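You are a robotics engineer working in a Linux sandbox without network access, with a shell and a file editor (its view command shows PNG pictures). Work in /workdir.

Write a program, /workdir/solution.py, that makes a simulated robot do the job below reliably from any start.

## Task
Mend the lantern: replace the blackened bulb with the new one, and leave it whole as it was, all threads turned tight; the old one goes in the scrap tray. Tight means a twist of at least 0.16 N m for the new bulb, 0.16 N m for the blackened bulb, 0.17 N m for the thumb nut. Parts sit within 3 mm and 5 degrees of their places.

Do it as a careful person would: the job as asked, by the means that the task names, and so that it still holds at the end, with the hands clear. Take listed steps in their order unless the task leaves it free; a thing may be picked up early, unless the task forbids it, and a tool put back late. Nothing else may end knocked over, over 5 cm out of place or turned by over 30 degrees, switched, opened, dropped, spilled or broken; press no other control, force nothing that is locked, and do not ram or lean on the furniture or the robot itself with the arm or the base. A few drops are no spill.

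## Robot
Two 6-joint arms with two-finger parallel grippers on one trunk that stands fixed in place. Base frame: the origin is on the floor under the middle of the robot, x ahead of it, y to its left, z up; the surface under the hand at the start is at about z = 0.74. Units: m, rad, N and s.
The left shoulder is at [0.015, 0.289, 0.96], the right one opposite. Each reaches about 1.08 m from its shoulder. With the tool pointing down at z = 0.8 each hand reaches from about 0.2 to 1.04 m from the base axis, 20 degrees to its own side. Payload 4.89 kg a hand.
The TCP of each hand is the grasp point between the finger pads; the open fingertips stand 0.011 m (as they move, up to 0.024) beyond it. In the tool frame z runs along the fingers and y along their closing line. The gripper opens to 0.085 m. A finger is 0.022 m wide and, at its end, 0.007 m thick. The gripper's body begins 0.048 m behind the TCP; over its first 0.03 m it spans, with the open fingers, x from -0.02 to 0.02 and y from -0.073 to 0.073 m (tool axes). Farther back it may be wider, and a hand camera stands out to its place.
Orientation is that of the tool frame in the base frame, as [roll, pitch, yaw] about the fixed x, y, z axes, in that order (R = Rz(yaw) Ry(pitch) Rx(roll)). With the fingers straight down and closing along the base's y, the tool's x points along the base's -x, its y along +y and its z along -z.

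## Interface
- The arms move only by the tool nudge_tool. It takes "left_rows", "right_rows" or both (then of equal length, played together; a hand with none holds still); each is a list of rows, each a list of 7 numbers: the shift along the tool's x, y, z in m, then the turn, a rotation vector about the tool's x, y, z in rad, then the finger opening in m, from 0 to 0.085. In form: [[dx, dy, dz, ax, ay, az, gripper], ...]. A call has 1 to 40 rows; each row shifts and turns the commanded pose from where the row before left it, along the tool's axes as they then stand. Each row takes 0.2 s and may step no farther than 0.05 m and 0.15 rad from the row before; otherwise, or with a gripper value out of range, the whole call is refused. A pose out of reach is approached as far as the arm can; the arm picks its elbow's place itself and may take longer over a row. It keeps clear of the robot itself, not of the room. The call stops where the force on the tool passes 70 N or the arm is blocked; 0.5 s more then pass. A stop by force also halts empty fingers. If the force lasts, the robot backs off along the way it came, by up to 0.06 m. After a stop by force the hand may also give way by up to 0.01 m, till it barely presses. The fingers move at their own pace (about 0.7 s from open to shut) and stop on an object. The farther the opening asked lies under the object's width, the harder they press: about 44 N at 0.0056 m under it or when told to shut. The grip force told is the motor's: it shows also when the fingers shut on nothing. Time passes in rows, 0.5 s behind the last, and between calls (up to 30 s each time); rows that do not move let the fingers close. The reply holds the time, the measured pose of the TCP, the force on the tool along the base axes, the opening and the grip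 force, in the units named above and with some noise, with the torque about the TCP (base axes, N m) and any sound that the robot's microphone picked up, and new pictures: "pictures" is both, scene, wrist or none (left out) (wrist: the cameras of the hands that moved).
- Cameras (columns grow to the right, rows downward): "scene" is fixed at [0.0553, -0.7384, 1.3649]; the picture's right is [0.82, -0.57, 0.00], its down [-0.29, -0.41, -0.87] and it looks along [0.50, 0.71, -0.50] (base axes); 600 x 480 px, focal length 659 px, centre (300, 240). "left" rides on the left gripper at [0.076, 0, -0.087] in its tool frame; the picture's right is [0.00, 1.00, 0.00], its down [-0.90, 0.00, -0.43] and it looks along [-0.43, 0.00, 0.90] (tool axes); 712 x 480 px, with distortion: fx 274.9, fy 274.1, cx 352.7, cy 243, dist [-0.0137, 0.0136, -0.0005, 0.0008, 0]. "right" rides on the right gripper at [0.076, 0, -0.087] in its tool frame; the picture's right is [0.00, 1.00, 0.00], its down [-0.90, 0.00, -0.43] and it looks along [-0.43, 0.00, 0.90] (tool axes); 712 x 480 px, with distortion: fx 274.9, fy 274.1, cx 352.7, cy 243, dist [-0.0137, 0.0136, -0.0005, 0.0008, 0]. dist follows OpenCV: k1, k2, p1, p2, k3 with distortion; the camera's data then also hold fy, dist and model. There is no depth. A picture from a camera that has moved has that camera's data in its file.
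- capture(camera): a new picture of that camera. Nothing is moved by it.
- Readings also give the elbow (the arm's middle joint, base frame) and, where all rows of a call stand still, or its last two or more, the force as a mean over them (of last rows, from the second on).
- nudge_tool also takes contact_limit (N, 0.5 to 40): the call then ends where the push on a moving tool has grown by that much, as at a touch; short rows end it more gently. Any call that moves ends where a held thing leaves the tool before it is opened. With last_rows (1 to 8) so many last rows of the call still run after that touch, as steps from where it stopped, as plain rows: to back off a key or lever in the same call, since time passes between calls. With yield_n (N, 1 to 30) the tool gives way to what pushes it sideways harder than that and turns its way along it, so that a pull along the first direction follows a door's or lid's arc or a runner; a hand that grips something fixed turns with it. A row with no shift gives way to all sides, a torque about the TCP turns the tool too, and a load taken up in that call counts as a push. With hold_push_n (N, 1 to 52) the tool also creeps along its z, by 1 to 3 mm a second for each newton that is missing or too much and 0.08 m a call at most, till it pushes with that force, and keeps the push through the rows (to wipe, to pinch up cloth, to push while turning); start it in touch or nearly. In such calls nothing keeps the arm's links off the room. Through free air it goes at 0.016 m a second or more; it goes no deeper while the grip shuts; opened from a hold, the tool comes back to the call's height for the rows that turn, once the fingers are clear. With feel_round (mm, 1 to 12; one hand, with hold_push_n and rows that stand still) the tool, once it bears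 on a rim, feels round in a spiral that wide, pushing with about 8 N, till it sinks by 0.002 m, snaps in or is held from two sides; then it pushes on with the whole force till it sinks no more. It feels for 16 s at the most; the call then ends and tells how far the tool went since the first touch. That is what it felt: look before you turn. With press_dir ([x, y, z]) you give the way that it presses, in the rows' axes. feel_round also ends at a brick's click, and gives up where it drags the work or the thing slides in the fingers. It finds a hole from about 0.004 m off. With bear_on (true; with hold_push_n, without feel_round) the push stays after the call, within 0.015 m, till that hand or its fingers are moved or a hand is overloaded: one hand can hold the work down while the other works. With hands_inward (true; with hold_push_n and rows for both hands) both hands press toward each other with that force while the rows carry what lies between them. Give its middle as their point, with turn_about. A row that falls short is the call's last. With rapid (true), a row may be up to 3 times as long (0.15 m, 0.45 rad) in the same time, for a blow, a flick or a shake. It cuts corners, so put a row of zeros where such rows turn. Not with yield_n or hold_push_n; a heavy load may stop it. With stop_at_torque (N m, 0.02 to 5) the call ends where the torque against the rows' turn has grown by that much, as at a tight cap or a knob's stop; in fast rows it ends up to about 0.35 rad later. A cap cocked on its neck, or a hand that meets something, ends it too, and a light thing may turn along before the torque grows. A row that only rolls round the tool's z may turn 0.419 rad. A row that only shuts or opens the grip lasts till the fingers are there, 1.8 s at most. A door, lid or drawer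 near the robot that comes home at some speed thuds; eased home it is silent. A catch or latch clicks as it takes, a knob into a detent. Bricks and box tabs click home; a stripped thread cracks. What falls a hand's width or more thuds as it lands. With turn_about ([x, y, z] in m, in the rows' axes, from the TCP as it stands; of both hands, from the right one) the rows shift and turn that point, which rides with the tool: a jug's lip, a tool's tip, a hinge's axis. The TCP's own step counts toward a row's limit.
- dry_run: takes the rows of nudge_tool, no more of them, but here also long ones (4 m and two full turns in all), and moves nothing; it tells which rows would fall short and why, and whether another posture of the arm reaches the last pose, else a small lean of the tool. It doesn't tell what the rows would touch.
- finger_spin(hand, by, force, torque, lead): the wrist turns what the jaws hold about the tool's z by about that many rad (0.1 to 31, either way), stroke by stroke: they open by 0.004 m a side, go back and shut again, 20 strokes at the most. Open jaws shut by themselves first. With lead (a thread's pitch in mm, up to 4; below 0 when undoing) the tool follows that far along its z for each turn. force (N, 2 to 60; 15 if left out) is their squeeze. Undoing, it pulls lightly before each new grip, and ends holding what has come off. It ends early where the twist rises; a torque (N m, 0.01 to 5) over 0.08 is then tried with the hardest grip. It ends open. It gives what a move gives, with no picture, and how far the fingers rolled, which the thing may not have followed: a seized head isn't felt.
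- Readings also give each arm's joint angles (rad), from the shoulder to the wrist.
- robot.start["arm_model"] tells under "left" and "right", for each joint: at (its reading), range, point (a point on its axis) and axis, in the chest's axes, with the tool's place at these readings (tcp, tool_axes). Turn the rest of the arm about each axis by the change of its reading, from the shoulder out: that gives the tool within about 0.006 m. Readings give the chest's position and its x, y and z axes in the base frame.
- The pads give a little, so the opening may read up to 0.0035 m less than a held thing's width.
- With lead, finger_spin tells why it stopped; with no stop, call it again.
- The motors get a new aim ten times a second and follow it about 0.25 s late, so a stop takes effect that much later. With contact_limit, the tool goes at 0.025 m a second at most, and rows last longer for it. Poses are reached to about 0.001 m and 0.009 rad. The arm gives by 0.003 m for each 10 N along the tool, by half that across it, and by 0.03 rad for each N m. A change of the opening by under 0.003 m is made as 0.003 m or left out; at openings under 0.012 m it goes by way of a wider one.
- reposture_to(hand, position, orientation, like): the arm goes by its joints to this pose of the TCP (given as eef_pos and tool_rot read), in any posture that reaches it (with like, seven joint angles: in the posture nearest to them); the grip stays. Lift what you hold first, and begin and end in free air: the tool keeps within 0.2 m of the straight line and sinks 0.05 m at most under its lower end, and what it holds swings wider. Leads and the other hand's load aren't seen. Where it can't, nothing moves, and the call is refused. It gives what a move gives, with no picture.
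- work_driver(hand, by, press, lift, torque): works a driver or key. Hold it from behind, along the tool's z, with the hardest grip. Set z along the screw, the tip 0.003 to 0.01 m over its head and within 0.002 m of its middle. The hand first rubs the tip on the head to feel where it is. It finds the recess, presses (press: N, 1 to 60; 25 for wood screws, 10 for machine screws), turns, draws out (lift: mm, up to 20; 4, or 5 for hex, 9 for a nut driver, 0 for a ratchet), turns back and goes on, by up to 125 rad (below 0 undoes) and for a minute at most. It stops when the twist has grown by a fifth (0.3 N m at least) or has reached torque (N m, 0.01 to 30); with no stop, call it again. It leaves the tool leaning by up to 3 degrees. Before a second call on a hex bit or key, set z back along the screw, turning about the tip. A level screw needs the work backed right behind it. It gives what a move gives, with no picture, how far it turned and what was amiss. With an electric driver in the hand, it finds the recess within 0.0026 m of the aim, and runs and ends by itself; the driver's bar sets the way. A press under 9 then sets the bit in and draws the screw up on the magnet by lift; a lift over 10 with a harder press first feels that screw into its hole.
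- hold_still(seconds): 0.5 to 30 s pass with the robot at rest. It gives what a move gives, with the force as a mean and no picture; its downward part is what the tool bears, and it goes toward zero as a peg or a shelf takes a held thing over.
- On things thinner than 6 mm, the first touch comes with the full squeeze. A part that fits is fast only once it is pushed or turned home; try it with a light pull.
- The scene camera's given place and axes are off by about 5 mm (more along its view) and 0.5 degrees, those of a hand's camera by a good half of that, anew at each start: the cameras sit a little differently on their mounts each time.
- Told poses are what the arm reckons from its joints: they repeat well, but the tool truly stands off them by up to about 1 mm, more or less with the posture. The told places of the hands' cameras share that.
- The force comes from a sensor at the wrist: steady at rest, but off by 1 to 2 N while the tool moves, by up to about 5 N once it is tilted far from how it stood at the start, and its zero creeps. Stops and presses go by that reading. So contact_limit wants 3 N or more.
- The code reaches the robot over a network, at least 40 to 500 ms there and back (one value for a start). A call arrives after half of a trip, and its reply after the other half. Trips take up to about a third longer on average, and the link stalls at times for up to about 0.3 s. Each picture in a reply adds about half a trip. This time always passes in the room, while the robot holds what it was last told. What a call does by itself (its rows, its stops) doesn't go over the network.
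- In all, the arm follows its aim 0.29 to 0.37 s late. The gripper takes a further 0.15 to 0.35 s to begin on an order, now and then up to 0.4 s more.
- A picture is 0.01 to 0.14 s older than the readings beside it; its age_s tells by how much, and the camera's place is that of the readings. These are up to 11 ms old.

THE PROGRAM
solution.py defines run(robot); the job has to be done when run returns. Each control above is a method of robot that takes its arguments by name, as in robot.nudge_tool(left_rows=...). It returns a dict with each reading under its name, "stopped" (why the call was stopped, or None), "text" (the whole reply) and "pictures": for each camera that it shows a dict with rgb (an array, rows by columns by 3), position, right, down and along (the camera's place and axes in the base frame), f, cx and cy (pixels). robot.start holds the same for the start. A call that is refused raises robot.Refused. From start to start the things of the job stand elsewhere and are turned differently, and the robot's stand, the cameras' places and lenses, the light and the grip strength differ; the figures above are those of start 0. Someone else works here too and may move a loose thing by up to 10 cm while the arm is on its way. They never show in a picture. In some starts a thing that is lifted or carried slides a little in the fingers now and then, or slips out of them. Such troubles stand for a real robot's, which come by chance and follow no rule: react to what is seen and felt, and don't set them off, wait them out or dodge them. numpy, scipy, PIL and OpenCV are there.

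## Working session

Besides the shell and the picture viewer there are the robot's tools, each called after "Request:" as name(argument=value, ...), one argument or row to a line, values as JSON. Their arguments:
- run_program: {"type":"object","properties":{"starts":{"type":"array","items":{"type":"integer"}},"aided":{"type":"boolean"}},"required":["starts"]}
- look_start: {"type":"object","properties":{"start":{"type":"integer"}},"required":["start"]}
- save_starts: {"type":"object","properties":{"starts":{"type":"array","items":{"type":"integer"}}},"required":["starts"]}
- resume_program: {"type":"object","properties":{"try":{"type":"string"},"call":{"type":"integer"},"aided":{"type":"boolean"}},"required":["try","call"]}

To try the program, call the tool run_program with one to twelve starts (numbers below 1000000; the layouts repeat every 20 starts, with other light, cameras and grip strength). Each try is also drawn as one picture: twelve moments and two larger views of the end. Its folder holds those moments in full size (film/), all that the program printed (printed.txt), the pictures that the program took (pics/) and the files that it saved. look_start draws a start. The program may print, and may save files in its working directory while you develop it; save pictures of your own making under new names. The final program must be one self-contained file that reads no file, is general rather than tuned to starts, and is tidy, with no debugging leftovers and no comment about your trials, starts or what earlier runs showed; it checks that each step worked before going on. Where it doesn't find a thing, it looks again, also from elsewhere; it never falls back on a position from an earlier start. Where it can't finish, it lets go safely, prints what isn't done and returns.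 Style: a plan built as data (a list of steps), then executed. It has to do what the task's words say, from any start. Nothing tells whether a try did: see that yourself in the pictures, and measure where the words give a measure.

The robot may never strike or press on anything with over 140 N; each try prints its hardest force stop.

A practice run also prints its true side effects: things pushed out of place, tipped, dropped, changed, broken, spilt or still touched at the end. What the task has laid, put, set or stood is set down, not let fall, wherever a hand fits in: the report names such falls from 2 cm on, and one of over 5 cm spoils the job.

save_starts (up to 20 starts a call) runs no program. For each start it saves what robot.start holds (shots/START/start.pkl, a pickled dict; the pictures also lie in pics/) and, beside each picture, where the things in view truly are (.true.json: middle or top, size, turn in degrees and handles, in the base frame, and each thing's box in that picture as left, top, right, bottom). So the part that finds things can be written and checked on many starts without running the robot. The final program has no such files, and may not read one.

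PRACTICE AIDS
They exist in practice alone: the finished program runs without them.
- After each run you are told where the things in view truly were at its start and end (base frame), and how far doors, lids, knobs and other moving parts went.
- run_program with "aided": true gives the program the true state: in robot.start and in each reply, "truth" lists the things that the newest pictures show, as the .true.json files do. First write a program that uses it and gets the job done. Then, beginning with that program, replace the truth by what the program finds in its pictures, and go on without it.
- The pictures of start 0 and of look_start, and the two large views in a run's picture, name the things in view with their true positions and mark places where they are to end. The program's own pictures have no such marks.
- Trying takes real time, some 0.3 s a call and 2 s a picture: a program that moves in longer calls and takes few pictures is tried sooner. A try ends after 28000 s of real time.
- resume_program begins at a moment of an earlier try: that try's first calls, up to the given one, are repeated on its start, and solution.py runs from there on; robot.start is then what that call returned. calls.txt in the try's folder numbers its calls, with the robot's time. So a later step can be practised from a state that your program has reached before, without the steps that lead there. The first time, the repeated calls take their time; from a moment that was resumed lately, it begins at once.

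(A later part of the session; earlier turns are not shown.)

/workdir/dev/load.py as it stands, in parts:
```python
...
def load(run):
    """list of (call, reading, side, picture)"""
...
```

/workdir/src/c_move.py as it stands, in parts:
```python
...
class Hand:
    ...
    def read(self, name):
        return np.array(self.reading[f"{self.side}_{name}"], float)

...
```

```bash
cd /workdir && cat src/e_job.py
```

```text
# ---------------------------------------------------------------- the job

CAMERA_OUT = 0.076
NUT_GRIP = 0.0125    # of the TCP over a nut's top
KNOB_GRIP = 0.013    # over the knob's top
GLOBE_GRIP = 0.0075  # over the middle of a globe
CLEAR = KNOB_TOP + 0.05
LOOKOUTS = [(-0.12, 0.0), (-0.05, 0.16), (-0.05, -0.16), (-0.2, 0.16), (-0.2, -0.16), (0.03, 0.0),
            (-0.05, 0.32), (-0.05, -0.32)]


@dataclass
class Part:
    """A loose part: how the hand holds it, and where it rests while it is off the lantern."""
    name: str
    width: float
    opening: float
    reach: float              # from the TCP down to its foot
    over: float               # the TCP's height for carrying it
    place: np.ndarray = None  # of its foot
    yaw: float = 0.0
    resting: bool = False


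class Job:
    """What is known about the work, and the steps that do it."""

    def __init__(self, robot):
        self.hands = {side: Hand(robot, side) for side in ("left", "right")}
        self.hand = None
        self.held = None
        self.centre = sum(hand.position for hand in self.hands.values()) / 2
        self.turn = 0.0
        self.studs, self.socket = [], None
        self.nuts = [Part("thumb nut", 0.024, 0.04, NUT_GRIP + NUT_HEIGHT, CLEAR) for _ in range(2)]
        self.cage = Part("cage", 0.021, 0.045, KNOB_GRIP + CAGE_HEIGHT, KNOB_TOP + KNOB_GRIP + 0.09)
        self.old_bulb, self.new_bulb = (Part(name, 0.044, 0.062, GLOBE_GRIP + GLOBE_OVER_FOOT, CLEAR)
                                        for name in ("blackened bulb", "new bulb"))

    # Looking.

    def use_hand_for(self, place):
        """Choose the arm for a place, and move the other out of its way."""
        side, other, away = ("left", "right", -0.45) if place[1] > 0.015 else ("right", "left", 0.45)
        if self.hand is not self.hands[side]:
            self.hands[other].move(np.array([0.55, place[1] + away, 1.12]), 0.0)
            self.hand = self.hands[side]

    def look_down_on(self, place, z=0.96, yaw=0.0, opening=None):
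        """A picture with the camera straight over a place, as far as the leaflet behind the lantern allows."""
        position = at(place, z) + CAMERA_OUT * heading(yaw)
        position[0] = min(position[0], self.centre[0] + 0.11)
        self.hand.travel(position, yaw, min(z, CLEAR), opening)
        return self.hand.look()

    def survey(self):
        """A picture of the whole work place."""
        self.hand.travel(at(self.centre, 1.08) - [0.1, 0, 0], 0.0, CLEAR, None if self.held else WIDE_OPEN)
        return self.hand.look()

    def search(self, name, find, guess):
        """Find a thing with find(view, guess, half): near a guess, else from elsewhere; then look from above it."""
        for spot in [guess] + [self.centre + [*offset, 0] for offset in LOOKOUTS]:
            found = find(self.look_down_on(spot - [0.04, 0, 0], 0.98), spot, 0.13)
            if found is not None and apart(found, spot) > 0.02:
                found = find(self.look_down_on(found), found, 0.02)
            if found is not None:
                return found
        raise Trouble(f"the {name} is nowhere to be seen")

    def locate_nut(self, nut):
        """Find a nut on the bench, leaving aside the studs and the other nut."""
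        others = [stud.axis for stud in self.studs] + [other.place for other in self.nuts if other.resting and other is not nut]

        def find(view, guess, half):
            discs = find_discs(view, "brass", NUT_RADIUS, at(guess, BENCH + NUT_HEIGHT), half)
            for _, point in sorted(discs, key=lambda item: apart(item[1], guess)):
                top = find_nut(view, point, 0.004)
                if top is not None and all(apart(top, other) > 0.02 for other in others):
                    return top
            return None

        nut.place, nut.resting = at(self.search(nut.name, find, nut.place), BENCH), True

    def locate_cage(self):
        """Find the cage on the bench by the holes in its ears."""
        cage = self.cage

        def find(view, guess, half):
            holes = find_ear_holes(view, guess, BENCH + EAR_THICKNESS / 2, half)
            if holes is None or apart(sum(holes) / 2, self.centre) < 0.05:
                return None
            cage.yaw += wrap(across(*holes) - cage.yaw, math.pi)
            return sum(holes) / 2

        cage.place, cage.resting = at(self.search(cage.name, find, cage.place), BENCH), True

    def nut_is_on(self, stud):
        view = self.look_down_on(stud.axis)
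        return bool(find_discs(view, "brass", NUT_RADIUS, at(stud.axis, NUT_TOP + stud.run), 0.003, least=0.3))

    def socket_is_bare(self):
        """Whether the socket shows as a white ring round a dark hole."""
        view = self.look_down_on(self.centre)
        points = grid(at(self.centre, SOCKET_TOP), 0.02, 0.001)
        light, out = view.sample(view.mix("light"), points), np.linalg.norm(points - points[20, 20], axis=-1)
        core, ring = np.median(light[out < 0.008]), np.median(light[(out > 0.014) & (out < 0.0175)])
        note("socket", core, ring)  #dev
        return ring > 2.2 * core

    def knob_over_lantern(self):
        """The top of the cage's knob, from two pictures, if the cage is on the lantern."""
        guess = at(self.centre, KNOB_TOP)
        views = [self.look_down_on(guess + [0, aside, 0]) for aside in (-0.03, 0.03)]
        points = [find_knob(view, guess, 0.025) for view in views]
        if points[0] is None or points[1] is None:
            return None
        knob = triangulate(views, points)
        note("knob", (knob - guess) * 1000)  #dev
        return knob if -0.012 < knob[2] - KNOB_TOP < 0.04 else None

    def cage_is_seated(self):
        knob = self.knob_over_lantern()
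        return knob is not None and apart(knob, self.centre) < 0.003 and knob[2] < KNOB_TOP + 0.006

    # Handling.

    def free_yaw(self, place):
        """The yaw near zero at which hand and camera keep clear of the tall things."""
        tall = [self.centre] + [part.place for part in (self.cage, self.old_bulb, self.new_bulb)
                                if part.resting and apart(part.place, place) > 0.02]

        def room(yaw):
            side = 0.06 * heading(yaw + math.pi / 2)
            outline = [place - CAMERA_OUT * heading(yaw), place + side, place - side]
            return min(apart(point, thing) for point in outline for thing in tall)

        return max(np.radians(np.arange(-120, 121, 15)), key=lambda yaw: min(room(yaw), 0.09) - 0.004 * abs(yaw))

    def choose_places(self):
        """Find bare bench for the cage and the nuts, as far as they do not rest on it yet."""
        bench = BenchMap(self.survey(), self.centre)
        spots = bench.points.reshape(-1, 3)
        away = bench.distance(self.centre)
        behind = np.maximum(bench.points[..., 0] - self.centre[0], 0)
        if not self.cage.resting:
            choices = []
            for yaw in np.radians([0, 30, -30, 60, -60, 90]):
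                ear = EAR_REACH * heading(self.turn + yaw + math.pi / 2)
                room = np.minimum(bench.room - 0.042, np.minimum(bench.room_at(ear), bench.room_at(-ear)) - 0.014)
                score = np.minimum(room, 0.025) - 0.1 * away - 0.3 * behind - 0.004 * abs(yaw) - (room < 0.008)
                choices.append((score.max(), spots[score.argmax()], self.turn + yaw, ear))
            _, self.cage.place, self.cage.yaw, ear = max(choices, key=lambda choice: choice[0])
            for offset, radius in ((0, 0.055), (ear, 0.015), (-ear, 0.015)):
                bench.reserve(self.cage.place + offset, radius)
        for nut, stud in zip(self.nuts, self.studs):
            if not nut.resting:
                score = np.minimum(bench.room, 0.045) - 0.08 * bench.distance(stud.axis) - 0.3 * behind
                nut.place = spots[(score - (bench.room < 0.028) - (away < 0.135)).argmax()]
                nut.yaw = self.free_yaw(nut.place)
                bench.reserve(nut.place, 0.015)
        note("places", self.cage.place, self.cage.yaw, [(n.place, n.yaw) for n in self.nuts])  #dev

    def reach_round(self, name, position, yaw, opening):
        """Bring the open fingers down round a thing, stopping at a touch."""
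        self.hand.travel(position + 0.03 * UP, yaw, CLEAR, opening)
        if not self.hand.lower(position, 6, position[2] + 0.002):
            raise Trouble(f"the fingers met something at the {name}")

    def take(self, part, position, yaw):
        self.reach_round(part.name, position, yaw, part.opening)
        self.hand.settle(position, yaw)
        self.hand.grip(SHUT)
        if abs(self.hand.width - part.width) > 0.004:
            raise Trouble(f"the jaws did not close on the {part.name}")
        self.held, part.resting = part, False

    def take_off(self, part, thread):
        """Unscrew a part and lift it off its thread."""
        thread.rise = thread.run if thread.rise is None else thread.rise
        self.reach_round(part.name, thread.axis, thread.start(-1), thread.opening)
        unscrew(self.hand, thread)
        self.held = part
        if self.hand.move(at(self.hand.position, thread.axis[2] + 0.03), touch=10):
            raise Trouble(f"the {part.name} sticks")

    def carry(self, position, yaw):
        self.hand.travel(position, yaw, self.held.over)
        if abs(self.hand.width - self.held.width) > 0.005:
            raise Dropped(f"the {self.held.name} is not in the hand")

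    def put_down(self):
        """Stand the held part in its resting place and draw the hand off."""
        hand, part = self.hand, self.held
        position = part.place + part.reach * UP
        self.carry(position + 0.025 * UP, part.yaw)
        if not hand.lower(position - 0.012 * UP, 4, position[2] + 0.01):
            raise Trouble(f"something is in the way of the {part.name}")
        hand.grip(part.opening)
        self.held, part.resting = None, True
        hand.move(hand.position + 0.05 * UP)

    def recover(self):
        """After a trouble: put down what is still in the hand, and draw the open hand clear."""
        hand = self.hand
        hand.rest()
        holding = self.held and abs(hand.width - self.held.width) < 0.005
        if holding and not hand.move(hand.position + 0.02 * UP, touch=12):
            self.put_down()
        self.held = None
        hand.grip(min(WIDE_OPEN, max(hand.opening, hand.width + 0.009)))
        hand.move(hand.position + 0.03 * UP, lean=hand.lean, touch=15)
        hand.move(at(hand.position, max(CLEAR, hand.position[2])))

    def held_nut(self):
        """Where the held nut's top is, in the tool's axes."""
        hand = self.hand
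        top = find_bore(hand.look(), hand.position - NUT_GRIP * UP)
        if top is None:
            raise Trouble("the nut does not sit right in the fingers")
        note("held nut", (top - hand.position) @ hand.axes * 1000)  #dev
        return (top - hand.position) @ hand.axes

    def held_cage(self):
        """The middle of the held cage's foot from the TCP, and its turn against the hand's.

        Where the cage has slid along the fingers, the apparent spacing of its ears tells by how much.
        """
        hand = self.hand
        view = hand.look()
        holes = find_ear_holes(view, hand.position, hand.position[2] - self.cage.reach + EAR_THICKNESS / 2, 0.03)
        if holes is None:
            raise Trouble("the cage does not hang right in the fingers")
        scale = 2 * EAR_REACH / apart(*holes)
        middle = view.eye + (sum(holes) / 2 - view.eye) * (scale if abs(scale - 1) > 0.008 else 1)
        offset, turn = middle - EAR_THICKNESS / 2 * UP - hand.position, wrap(across(*holes) - hand.yaw, math.pi)
        note("held cage", offset @ hand.axes * 1000, math.degrees(turn), apart(*holes))  #dev
        return offset, turn

    def held_bulb(self):
        """The middle of the held globe from the TCP."""
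        hand = self.hand
        offset = trace_held_globe(hand.look(), hand.position - GLOBE_GRIP * UP) - hand.position
        note("held bulb", offset @ hand.axes * 1000)  #dev
        return offset

    def screw_in(self, part, thread):
        """Tighten a part; one that jams is taken off again for a new try."""
        if self.hand.position[2] > thread.axis[2] + 2 * thread.run:
            self.reach_round(part.name, thread.axis + thread.rise * UP, thread.start(1), thread.opening)
        try:
            screw_home(self.hand, thread)
        except Jammed:
            self.take_off(part, thread)
            raise

    # The steps.

    def find_lantern(self):
        between = self.centre
        self.use_hand_for(between)
        for ahead, aside in ((0.5, 0.0), (0.5, 0.15), (0.5, -0.15), (0.62, 0.0), (0.38, 0.0)):
            self.hand.move(np.array([ahead, between[1] + aside, 1.08]), 0.0)
            self.hand.camera.bench_colour = None
            nuts = find_lantern(self.hand.look(), self.hand.position + [0.1, 0, 0], 0.3)
            if nuts:
                self.centre = at((nuts[0] + nuts[1]) / 2, BENCH)
                self.use_hand_for(self.centre)
                return
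        raise Trouble("the lantern is nowhere to be seen")

    def measure_lantern(self):
        """Look at the nuts and the knob from all sides; that places them and sets the camera right."""
        hand, sightings = self.hand, []
        hand.camera.bench_colour = None
        self.survey()
        view = self.look_down_on(self.centre)
        nuts = find_lantern(view, self.centre, 0.1)
        if not nuts:
            self.find_lantern()
            raise Trouble("the lantern is not where it seemed to be")
        points = {0: nuts[0], 1: nuts[1], "knob": at((nuts[0] + nuts[1]) / 2, KNOB_TOP)}
        turn = across(*nuts)

        def sight(view, *names):
            for name in names:
                point = (find_knob if name == "knob" else find_nut)(view, points[name])
                if point is not None:
                    sightings.append((view, name, view.project(point)))

        sight(view, 0, 1, "knob")
        hand.move(at(points["knob"], CLEAR), 0.0)
        sight(hand.look(), 0, 1)
        for index, yaw in ((0, turn - math.pi / 2), (1, turn + math.pi / 2)):
            sight(self.look_down_on(points["knob"] - 0.02 * heading(yaw), 0.95, yaw), 0, 1, "knob")
            for z, swing in ((0.85, -0.55), (0.82, 0.55)):
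                hand.travel(at(points[index], z), yaw + swing, CLEAR if z > 0.83 else z, opening=0.045)
                sight(hand.look(), index)
        points, misfit = calibrate(hand.camera, sightings, points)
        note("calibrated", len(sightings), misfit, points, hand.camera.error)  #dev
        if len(sightings) < 10 or misfit > 1.0:
            raise Trouble("the pictures of the lantern do not agree")
        self.centre = at((points[0] + points[1] + points["knob"]) / 3, BENCH)
        self.turn = across(points[0], points[1])
        self.studs = [Thread("thumb nut", at(self.centre + side * EAR_REACH * heading(self.turn + math.pi / 2), NUT_TOP + NUT_GRIP),
                             self.turn - side * math.pi / 2, arc=1.25, pitch=0.001, run=0.006, width=0.024, opening=0.033)
                      for side in (1, -1)]
        self.socket = Thread("bulb", at(self.centre, GLOBE_IN_SOCKET + GLOBE_GRIP),
                             self.turn, arc=2.4, pitch=0.0036, run=0.009, width=0.044, opening=0.058)

    def take_nut_off(self, index):
        nut, stud = self.nuts[index], self.studs[index]
        if stud.rise is not None or self.nut_is_on(stud):
            self.choose_places()
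            self.take_off(nut, stud)
            self.put_down()
        self.locate_nut(nut)

    def take_cage_off(self):
        hand, cage = self.hand, self.cage
        knob = None if cage.resting else self.knob_over_lantern()
        if knob is not None:
            self.choose_places()
            if np.linalg.norm(knob - at(self.centre, KNOB_TOP)) < 0.004:
                knob = at(self.centre, KNOB_TOP)
            self.take(cage, knob + KNOB_GRIP * UP, self.turn)
            if hand.move(hand.position + 0.03 * UP, touch=15):
                raise Trouble("the cage sticks")
            self.put_down()
        self.locate_cage()

    def scrap_old_bulb(self):
        bulb = self.old_bulb
        bulb.place = self.search("tray", find_tray, self.centre + [0, -0.17, 0] if bulb.place is None else bulb.place)
        if self.socket.rise is not None or not self.socket_is_bare():
            self.take_off(bulb, self.socket)
            self.hand.look()  #dev
            bulb.place = self.search("tray", find_tray, bulb.place)
            self.put_down()
        view = self.look_down_on(bulb.place)
        tray = find_tray(view, bulb.place, 0.12)
        if tray is None or not find_discs(view, "dark", GLOBE_RADIUS, tray + 0.04 * UP, 0.03, least=0.6):
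            raise Trouble("the blackened bulb is not in the tray")

    def put_bulb_in(self):
        hand, bulb, socket = self.hand, self.new_bulb, self.socket
        if socket.rise is None and not self.socket_is_bare():
            socket.rise = socket.run
        if socket.rise is None:
            globe = find_new_bulb(self.survey(), self.centre, 0.3)
            globe = self.search(bulb.name, find_new_bulb, self.centre if globe is None else globe)
            bulb.yaw = self.free_yaw(globe)
            hand.travel(globe + 0.055 * UP, bulb.yaw, CLEAR, bulb.opening)
            globe = find_new_bulb(hand.look(), globe, 0.01)
            if globe is None:
                raise Trouble("the new bulb is not where it was")
            bulb.place = globe - GLOBE_OVER_FOOT * UP
            self.take(bulb, globe + GLOBE_GRIP * UP, bulb.yaw)
            self.held_bulb()  #dev
            self.carry(socket.axis + 0.035 * UP, socket.start(1))
            start_thread(hand, socket, at(self.centre, GLOBE_IN_SOCKET) - self.held_bulb())
            self.held = None
        self.screw_in(bulb, socket)
        if self.socket_is_bare():
            raise Trouble("the new bulb does not show in the socket")

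    def put_cage_on(self):
        hand, cage = self.hand, self.cage
        seat = at(self.centre, CAGE_SEAT)
        if not cage.resting and self.cage_is_seated():
            return
        self.take_cage_off()
        self.take(cage, cage.place + cage.reach * UP, cage.yaw)
        self.carry(at(self.centre, cage.over), self.turn)
        for height in (0.07, 0.03, 0.024):
            offset, turn = self.held_cage()
            hand.settle(seat - offset + height * UP, self.turn - turn)
        if not hand.insert(seat - offset - 0.004 * UP, seat[2] - offset[2] + 0.003):
            raise Trouble("the cage does not go down over the studs")
        hand.grip(cage.opening)
        self.held = None
        if not self.cage_is_seated():
            raise Trouble("the cage does not sit right")

    def put_nut_on(self, index):
        hand, nut, stud = self.hand, self.nuts[index], self.studs[index]
        if stud.rise is None and not nut.resting and self.nut_is_on(stud):
            stud.rise = stud.run
        if stud.rise is None:
            self.locate_nut(nut)
            top, nut.yaw = nut.place + NUT_HEIGHT * UP, self.free_yaw(nut.place)
            hand.travel(top + 0.04 * UP, nut.yaw, CLEAR, nut.opening)
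            top = find_bore(hand.look(), top)
            if top is None:
                raise Trouble("the nut is not where it was")
            self.take(nut, top + NUT_GRIP * UP, nut.yaw)
            taken = self.held_nut()
            self.carry(stud.axis + 0.028 * UP, stud.start(1))
            offset = self.held_nut()
            if np.linalg.norm(offset - taken) > 0.001:
                raise Trouble("the nut slid in the fingers")
            start_thread(hand, stud, at(stud.axis, NUT_TOP) - hand.axes @ offset)
            self.held = None
        self.screw_in(nut, stud)
        hand.move(stud.axis + 0.03 * UP, stud.yaw)
        top = find_nut(hand.look(), at(stud.axis, NUT_TOP))
        note("nut on", None if top is None else (top - stud.axis) * 1000)  #dev
        if top is not None and apart(top, stud.axis) > 0.0015:
            self.take_off(nut, stud)
            raise Trouble("the nut stands over its seat")

    def withdraw(self):
        self.survey()


@dataclass
class Step:
    what: str
    action: object
    arguments: tuple = ()
    tries: int = 5


PLAN = [
    Step("find the lantern", Job.find_lantern, tries=2),
    Step("measure the lantern", Job.measure_lantern),
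    Step("take the left nut off", Job.take_nut_off, (0,)),
    Step("take the right nut off", Job.take_nut_off, (1,)),
    Step("take the cage off", Job.take_cage_off),
    Step("put the blackened bulb in the tray", Job.scrap_old_bulb),
    Step("screw the new bulb in", Job.put_bulb_in),
    Step("put the cage on", Job.put_cage_on),
    Step("screw the left nut on", Job.put_nut_on, (0,)),
    Step("screw the right nut on", Job.put_nut_on, (1,)),
    Step("draw the hand clear", Job.withdraw),
]


def attempt(robot, job, step):
    """Do a step, getting clear and starting it again after each trouble; True once it has worked."""
    for _ in range(step.tries):
        note("STEP", step.what)  #dev
        try:
            step.action(job, *step.arguments)
            return True
        except (Trouble, robot.Refused) as trouble:
            print(f"Trying to {step.what}: {trouble}")
            note("TROUBLE", trouble)  #dev
            job.hand.look()  #dev
        try:
            job.recover()
        except (Trouble, robot.Refused) as trouble:
            print(f"Getting clear: {trouble}")
    return False


def run(robot):
    job = Job(robot)
    for number, step in enumerate(PLAN):
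        if not attempt(robot, job, step):
            print("Not done: " + "; ".join(left.what for left in PLAN[number:]))
            return
    print("The lantern is mended.")
```

```bash
cd /workdir && cat dev/x2.py; cat dev/build.sh; cat dev/load.py; cat dev/mont.py; cat dev/sum.sh; ls dev runs
```

```text
def _near(job,name,p):
    return min([t for t in job.hand.reading['truth'] if t['name']==name and 'centre' in t],key=lambda t:apart(t['centre'],p))
def _drop(job,part,name,z,d):
    hand=job.hand; d=np.array(d)
    hand.travel(at(part.place-d,z),0.0,part.over)
    rows=hand.rows_to(at(part.place+d,z),0.0,step=0.03)
    for r in rows: r[6]=part.width+0.012
    try: hand.play(rows)
    except Trouble: pass
    job.held=None; hand.opening=part.width+0.012; hand.rest()
    job.look_down_on(part.place,0.98,opening=0.06); job.survey()
    t=_near(job,name,part.place); note('DROP',name,z,(np.array(t['centre'])-part.place)*1000,t['yaw'],t['tilt'])
    c=np.array(t['centre'])
    if c[2]>0.7:
        job.look_down_on(c); hand.move(at(c,0.86),0.0); hand.look()
        if name=='thumb nut': hand.move(at(c,0.81),0.0); hand.look(); hand.move(at(c,0.86),0.0)
    return t
def _exp(robot):
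    job=Job(robot); job.find_lantern(); job.measure_lantern(); job.choose_places(); hand=job.hand
    for nut,stud in zip(job.nuts,job.studs):
        job.take_off(nut,stud); home=nut.place.copy()
        for z in (0.80,0.84,0.84,CLEAR,CLEAR,CLEAR):
            nut.place=home
            t=_drop(job,nut,'thumb nut',z,[0.015,0,0] if z>0.82 else [0,0,0])
            if t['tilt']>10 or abs(t['centre'][2]-0.747)>0.002: break
            try: job.take(nut,np.array(t['centre'])+(0.007+NUT_GRIP)*UP,job.free_yaw(np.array(t['centre'])))
            except Trouble: break
        else: job.put_down()
        nut.place=at(t['centre'],BENCH); nut.resting=True
    job.choose_places(); cage=job.cage
    job.take(cage,at(job.centre,KNOB_TOP+KNOB_GRIP),job.turn)
    t=_drop(job,cage,'caged glass',cage.over,[0.015,0,0]); cage.place=at(t['centre'],BENCH); cage.resting=True
    for bulb,name in ((job.old_bulb,'blackened bulb'),(job.new_bulb,'new bulb')):
        b=BenchMap(job.survey(),job.centre); sc=np.minimum(b.room,0.07)-0.1*b.distance(job.centre)-np.maximum(b.points[...,0]-job.centre[0],0)
        bulb.place=b.points.reshape(-1,3)[sc.argmax()]
        if bulb is job.old_bulb: job.take_off(bulb,job.socket)
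        else:
            c=np.array(_near(job,name,job.centre)['centre']); job.take(bulb,c+(0.0145+GLOBE_GRIP)*UP,0.0)
        _drop(job,bulb,name,CLEAR if bulb is job.old_bulb else 0.865,[0.015,0,0])
    job.survey()
_run=_exp
#!/bin/bash
cd /workdir
if [ "$1" = dev ]; then cat src/[a-z]_*.py dev/rec.py $2 > solution.py
else cat src/[a-z]_*.py | grep -v '#dev$' > solution.py; fi
python -c "import ast;ast.parse(open('solution.py').read())" && wc -l solution.py
import sys,pickle,time,glob,json,re
from PIL import Image
exec(''.join(open(f).read() for f in sorted(glob.glob('/workdir/src/[a-z]_*.py'))))
note=lambda *a:None
np.set_printoptions(precision=2,suppress=True,linewidth=200)
def load(run):
    """list of (call, reading, side, picture)"""
    S=pickle.load(open(f'/workdir/runs/{run}/log.pkl','rb'))
    files=[f for f in sorted(glob.glob(f'/workdir/runs/{run}/pics/*.png'),key=lambda f:int(re.findall(r'/(\d+)_\w+\.png',f)[0])) if 'scene' not in f and '/000_' not in f]
    out=[]
    for (n,r,pics),f in zip(S,files):
        side,p=list(pics.items())[0]
        p=dict(p,rgb=np.array(Image.open(f).convert('RGB')),file=f); out.append((n,r,side,p))
    return out
def hand_of(r,side):
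    h=Hand.__new__(Hand); h.side=side; h.reading=r; return h
def true(r,n): return [np.array(t['centre']) for t in r['truth'] if t['name']==n and 'centre' in t]
def views(run,error=None):
    D=load(run); cams={}; out={}
    for n,r,side,p in D:
        h=hand_of(r,side)
        if side not in cams: cams[side]=Camera(p,h.position,h.axes)
        v=View(p,cams[side],h.position,h.axes); v.r=r; v.hand=h; out[n]=v
    return out
def recal(V,n=9):
    """repeat the calibration offline"""
    vs=list(V.values()); cam=vs[1].camera
    L=true(vs[1].r,'caged glass')[0]*[1,1,0]
    pts={0:L+[0,.062,NUT_TOP],1:L+[0,-.062,NUT_TOP],'k':L+[0,0,KNOB_TOP]}; S=[]; miss=[]
    for i,(v,names) in enumerate(zip(vs[1:n],((0,1,'k'),(0,1),(0,1,'k'),(0,),(0,),(0,1,'k'),(1,),(1,)))):
        for nm in names:
            q=(find_knob if nm=='k' else find_nut)(v,pts[nm])
            if q is None: miss.append((i,nm))
            else: S.append((v,nm,v.project(q)))
    pts,e=calibrate(cam,S,pts); return L,pts,e,miss,S
def patch(v,c,half=0.024,step=0.0002,what=None):
    g=grid(c,half,step)
    if what is None: im=np.dstack([v.sample(v.rgb[...,k],g) for k in range(3)])*170
    else: im=np.dstack([v.sample(what,g)]*3)*255
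    return np.clip(im,0,255).astype(np.uint8)
def save(rows,f='dev/v.png'): cv2.imwrite(f,np.vstack([np.hstack(r) for r in rows])[...,::-1])
import sys
from PIL import Image
# mont.py out cols scale files...
out,cols,scale=sys.argv[1],int(sys.argv[2]),float(sys.argv[3])
ims=[]
for f in sys.argv[4:]:
    if '@' in f:
        f,c=f.split('@'); im=Image.open(f).convert('RGB').crop(tuple(int(v) for v in c.split(',')))
    else: im=Image.open(f).convert('RGB')
    ims.append(im.resize((int(im.width*scale),int(im.height*scale)),Image.LANCZOS))
w=max(i.width for i in ims);h=max(i.height for i in ims)
M=Image.new('RGB',(w*cols,h*((len(ims)+cols-1)//cols)))
for i,im in enumerate(ims): M.paste(im,((i%cols)*w,(i//cols)*h))
M.save(out)
#!/bin/bash
for d in /workdir/runs/$1_start*; do echo "== ${d##*/}"
grep -o 'SLIP.*' $d/log.txt | tr '\n' ' '; grep -h '^# \(TROUBLE\|rim\)' $d/log.txt | cut -c1-110; grep -h 'heard\|sound' $d/log.txt | cut -c1-20,90-220 | head -3
awk '/^# tighten/{t=t" "$3} /^# tight /{print "tight",$3,":",substr(t,length(t)-24); t=""}' $d/log.txt | tr '\n' ';'; echo
[ -n "$2" ] && grep -h "^# \($2\)" $d/log.txt | cut -c3-60 | tr -s ' ' | tr '\n' ';' && echo
done
dev:
build.sh
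cam.py
e1.py
e2.py
e3.py
e4.py
e5.py
lib0.py
lib1.py
lint.py
load.py
m_left0.png
m_left1.png
m_right0.png
m_right1.png
m_scene0.png
m_scene1.png
mont.py
old_d_job.py
rec.py
short.sh
sum.sh
t1.py
t10.py
t11.py
t12.py
t2.py
t3.py
t4.py
t5.py
t6.py
t7.py
t8.py
t9.py
v.png
v2.png
x1.py
x2.py

runs:
002_start0
003_start0
004_start0
005_start1
005_start12
005_start14
005_start15
005_start17
005_start18
005_start2
005_start3
005_start4
005_start5
005_start7
005_start8
006_start0
006_start12
006_start19
006_start8
007_start12
007_start8
008_start20
008_start21
008_start22
008_start23
008_start24
008_start25
008_start26
008_start27
008_start28
008_start29
008_start30
008_start31
009_start20
009_start21
010_start21
010_start22
010_start23
010_start24
011_start23
011_start24
012_start44
012_start45
012_start46
012_start47
013_start44
013_start45
013_start48
013_start49
013_start50
013_start51
014_start21
014_start23
014_start48
```

```bash
cd /workdir && for d in runs/014_*; do echo $d; ls $d; grep -n "DROP\|TROUBLE\|calibrated" $d/log.txt | cut -c1-200; done
```

```text
runs/014_start21
calls.txt
film
film.png
log.pkl
log.txt
pics
printed.txt
solution.py
25:# calibrated 14 0.1316 {0: array([0.713 , 0.2026, 0.789 ]), 1: array([0.7131, 0.0779, 0.789 ]), 'knob': array([0.7129, 0.1401, 0.878 ])} [-0.0038 -0.0022  0.0038 -0.0033  0.0015  0.004 ]
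107:# DROP thumb nut 0.8 [-0.0005 -0.1804  7.    ] 43.0 0
133:# DROP thumb nut 0.84 [-16.0005  -4.1804  12.    ] 93.0 90
219:# DROP thumb nut 0.8 [-1.0005 -0.1804  7.    ] -139.0 0
245:# DROP thumb nut 0.84 [-27.0005 -54.1804   7.    ] 102.0 180
272:# DROP caged glass 0.981 [22.9995  0.8196 54.    ] -91.0 0
307:# DROP blackened bulb 0.928 [-6.0005  0.8196 37.    ] 77.0 0
332:# DROP new bulb 0.865 [-19.0005 -37.1804  20.    ] -39.0 77
runs/014_start23
calls.txt
film
film.png
log.pkl
log.txt
pics
printed.txt
solution.py
25:# calibrated 15 0.1744 {0: array([0.6133, 0.0021, 0.789 ]), 1: array([ 0.6133, -0.1222,  0.789 ]), 'knob': array([ 0.6133, -0.06  ,  0.878 ])} [ 0.0034 -0.0009 -0.0005 -0.0017  0.0048  0.0015]
107:# DROP thumb nut 0.8 [-0.2935 -0.9809  7.    ] 48.0 0
133:# DROP thumb nut 0.84 [9.7065 0.0191 7.    ] 39.0 0
227:# DROP thumb nut 0.8 [-7.2935 -4.9809  9.    ] -92.0 36
254:# DROP caged glass 0.981 [-102.2935   29.0191   34.    ] -74.0 95
289:# DROP blackened bulb 0.928 [-2.2935  1.0191 37.    ] 80.0 0
314:# DROP new bulb 0.865 [-50.2935  37.0191  37.    ] -175.0 178
runs/014_start48
calls.txt
film
film.png
log.pkl
log.txt
pics
printed.txt
solution.py
25:# calibrated 15 0.1554 {0: array([0.6628, 0.1521, 0.789 ]), 1: array([0.6627, 0.0276, 0.789 ]), 'knob': array([0.6627, 0.0898, 0.878 ])} [ 0.0012 -0.0031 -0.0012 -0.005   0.0007 -0.0042]
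107:# DROP thumb nut 0.8 [1.2656 0.2052 7.    ] 47.0 0
133:# DROP thumb nut 0.84 [ -1.7344 -41.7948   7.    ] -30.0 180
```

```bash
cd /workdir && cat dev/rec.py; for s in 21 23 48; do echo == $s; python - <<E
exec(open('dev/load.py').read())
D=load('014_start$s')
print([(n,p['file'].split('/')[-1][:3],round(r[side+'_eef_pos'][2],2)) for n,r,side,p in D][9:])
E
done; tail -12 runs/014_start48/log.txt | cut -c1-260
```

```text
import pickle as _pickle, traceback as _tb
_LOG = open('log.txt', 'w'); _SHOTS = []; _N = [0]
np.set_printoptions(precision=4, suppress=True, linewidth=250)
def note(*a):
    print('#', *[round(x, 4) if isinstance(x, float) else x for x in a], file=_LOG, flush=True)
_SHORT = {'caged glass': 'C', 'new bulb': 'N', 'blackened bulb': 'O', 'thumb nut': 'n', 'scrap tray': 'T', 'bulb holder': 'H'}
class _Rec:
    def __init__(s, robot):
        s._r = robot; s.start = robot.start; s.Refused = robot.Refused; s._last = {}; s._side = 'left'; s._o = None
    def __getattr__(s, name):
        f = getattr(s._r, name)
        def call(**k):
            r = f(**k)
            if name in ('dry_run', 'capture'):
                _N[0] += 1; return r
            _N[0] += 1
            s._side = side = 'left' if 'left_rows' in k else 'right' if 'right_rows' in k else s._side
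            t = []; seen = {}
            for x in r.get('truth') or []:
                if x['name'] in _SHORT and 'centre' in x:
                    key = _SHORT[x['name']]; v = (*[round(c * 1000) for c in x['centre']], round(x['yaw']), x['tilt'])
                    seen.setdefault(key, set()).add(v)
                    if v not in s._last.get(key, ()): t.append(key + str(v).replace(' ', ''))
            s._last.update(seen)
            if (r.get(side + '_grasp_force') or 0) > 15 and r.get('truth'):
                P = np.array(r[side + '_eef_pos']); A = Rotation.from_euler('xyz', r[side + '_tool_rot']).as_matrix()
                near = [(apart(x['centre'], P), x) for x in r['truth'] if x['name'] in _SHORT and 'centre' in x and _SHORT[x['name']] in 'CNOn' and abs(P[2] - x['centre'][2] - {'C': .067, 'n': .02}.get(_SHORT[x['name']], .022)) < .03]
                if near and min(n[0] for n in near) < 0.02:
                    x = min(near, key=lambda n: n[0])[1]; o = (np.array(x['centre']) - P) @ A * 1000
                    if s._o is not None and s._o[0] == x['name'] and (np.linalg.norm(o - s._o[1]) > 2.6 or abs(x['tilt'] - s._o[2]) > 3):
                        t.append('SLIP%s->%s,tilt%s->%s' % (s._o[1].round(1), o.round(1), s._o[2], x['tilt'])); s._o = None
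                    if s._o is None or s._o[0] != x['name']: s._o = (x['name'], o, x['tilt'])
            elif (r.get(side + '_grasp_force') or 0) <= 15: s._o = None
            opt = ' '.join(f'{a[:7]}={b}' for a, b in k.items() if not a.endswith('_rows') and a != 'pictures')
            snd = [l for l in r['text'].split('\n') if 'sound' in l or 'heard' in l]
            g = lambda n: r.get(side + '_' + n)
            p = g('eef_pos') or [0, 0, 0]
            j = lambda v: ','.join(str(x) for x in v or [])
            print(_N[0], f"t{r['time']:.0f}", name[:3], opt, j([round(x * 1000, 1) for x in p]), 'y%.2f' % wrap((g('tool_rot') or [0, 0, 0])[2] - math.pi), 'F' + j(g('force')), 'M' + j(g('moment')), 'w%s' % g('grip_width'), 'g%s' % g('grasp_force'),
                  ('STOP ' + r['stopped'].split('hand): ')[-1][:40]) if r.get('stopped') else '', *snd, *t, file=_LOG, flush=True)
            if r.get('pictures'):
                _SHOTS.append((_N[0], {a: b for a, b in r.items() if a != 'pictures'}, {c: {a: b for a, b in v.items() if a != 'rgb'} for c, v in r['pictures'].items()}))
            return r
        return call
_run = run
def run(robot):
    try: _run(_Rec(robot))
    except Exception:
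        print(_tb.format_exc()[-200:]); note(_tb.format_exc())
    _pickle.dump(_SHOTS, open('log.pkl', 'wb'))
== 21
[(24, '031', 0.82), (27, '035', 1.08), (101, '131', 0.98), (103, '133', 1.08), (105, '136', 0.96), (107, '138', 0.86), (109, '140', 0.81), (126, '159', 0.98), (128, '161', 1.08), (130, '163', 0.96), (132, '166', 0.86), (134, '168', 0.81), (210, '253', 0.98), (212, '255', 1.08), (214, '257', 0.96), (216, '259', 0.86), (218, '261', 0.81), (235, '279', 0.98), (237, '281', 1.08), (239, '283', 0.96), (241, '286', 0.86), (243, '288', 0.81), (247, '292', 1.08), (260, '306', 0.98), (262, '308', 1.08), (264, '310', 0.96), (266, '312', 0.86), (269, '315', 1.08), (293, '341', 0.98), (295, '344', 1.08), (297, '346', 0.96), (299, '348', 0.86), (302, '351', 1.08), (317, '367', 0.98), (319, '369', 1.08), (321, '371', 0.96), (323, '373', 0.86), (326, '376', 1.08)]
== 23
[(24, '031', 0.82), (27, '035', 1.08), (101, '129', 0.98), (103, '131', 1.08), (105, '134', 0.96), (107, '136', 0.86), (109, '138', 0.81), (126, '157', 0.98), (128, '159', 1.08), (130, '161', 0.96), (132, '164', 0.86), (134, '166', 0.81), (218, '259', 0.98), (220, '262', 1.08), (222, '264', 0.96), (224, '266', 0.86), (226, '268', 0.81), (230, '272', 1.08), (243, '286', 0.98), (245, '288', 1.08), (247, '290', 0.96), (249, '292', 0.86), (252, '295', 1.08), (276, '322', 0.98), (278, '324', 1.08), (280, '326', 0.96), (282, '328', 0.86), (285, '331', 1.08), (300, '347', 0.98), (302, '349', 1.08), (304, '351', 0.96), (306, '353', 0.86), (309, '356', 1.08)]
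== 48
[(24, '031', 0.82), (27, '035', 1.08), (101, '129', 0.98), (103, '131', 1.08), (105, '134', 0.96), (107, '136', 0.86), (109, '138', 0.81), (126, '157', 0.98), (128, '159', 1.08), (130, '161', 0.96), (132, '164', 0.86)]
  File "solution.py", line 1234, in _exp
    t=_drop(job,nut,'thumb nut',z,[0.015,0,0] if z>0.82 else [0,0,0])
  File "solution.py", line 1226, in _drop
    if name=='thumb nut': hand.move(at(c,0.81),0.0); hand.look(); hand.move(at(c,0.86),0.0)
                          ~~~~~~~~~^^^^^^^^^^^^^^^^
  File "solution.py", line 512, in move
    met = self.play(rows, contact_limit=touch) if touch else self.play(rows)
                                                             ~~~~~~~~~^^^^^^
  File "solution.py", line 493, in play
    raise Trouble(why)
<run_path>.Trouble: stopped in row 2 (left hand): the force on the tool passed its limit at 70 N (the readings are from after the stop); the commanded pose is now the measured one
```

```bash
cd /workdir && f(){ ls runs/014_start$1/pics/$2_[lr]*.png; }; python dev/mont.py dev/v.png 3 0.9 $(f 21 159) $(f 21 166) $(f 21 168) $(f 21 279) $(f 21 286) $(f 21 288) $(f 23 259) $(f 23 266) $(f 23 268) $(f 48 157) $(f 48 164) $(f 21 140)
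```

```text
(no output)
```

View /workdir/dev/v.png

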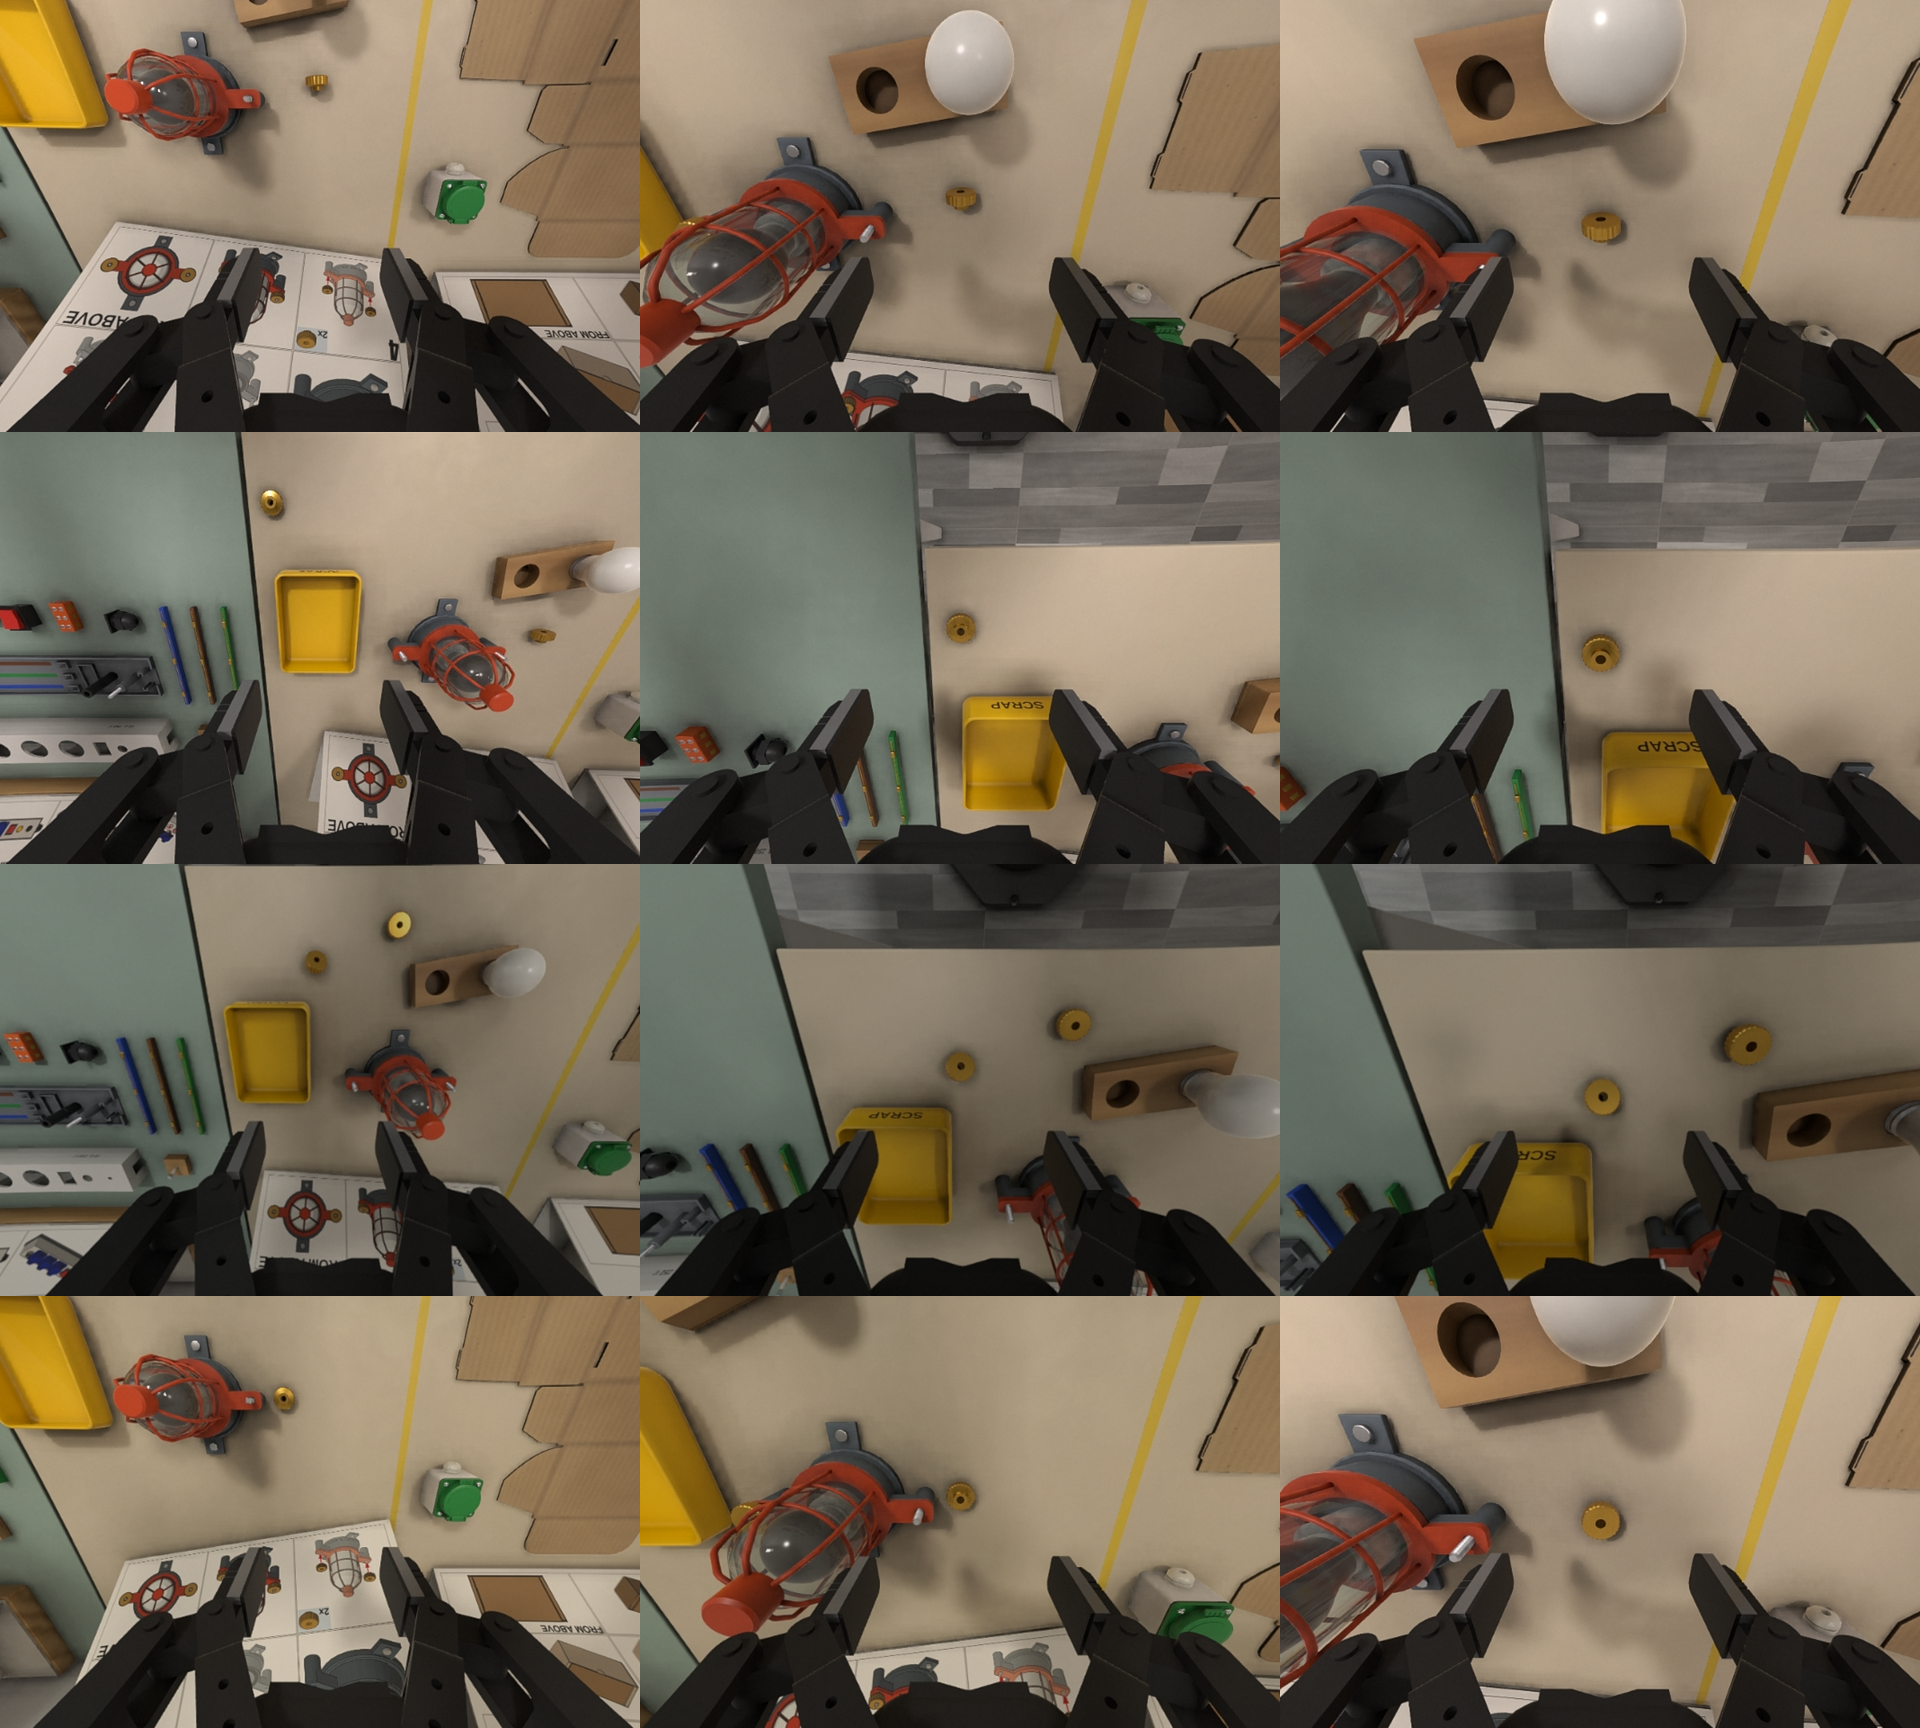

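```bash
cd /workdir && dev/build.sh dev
```

```text
1209 solution.py
```

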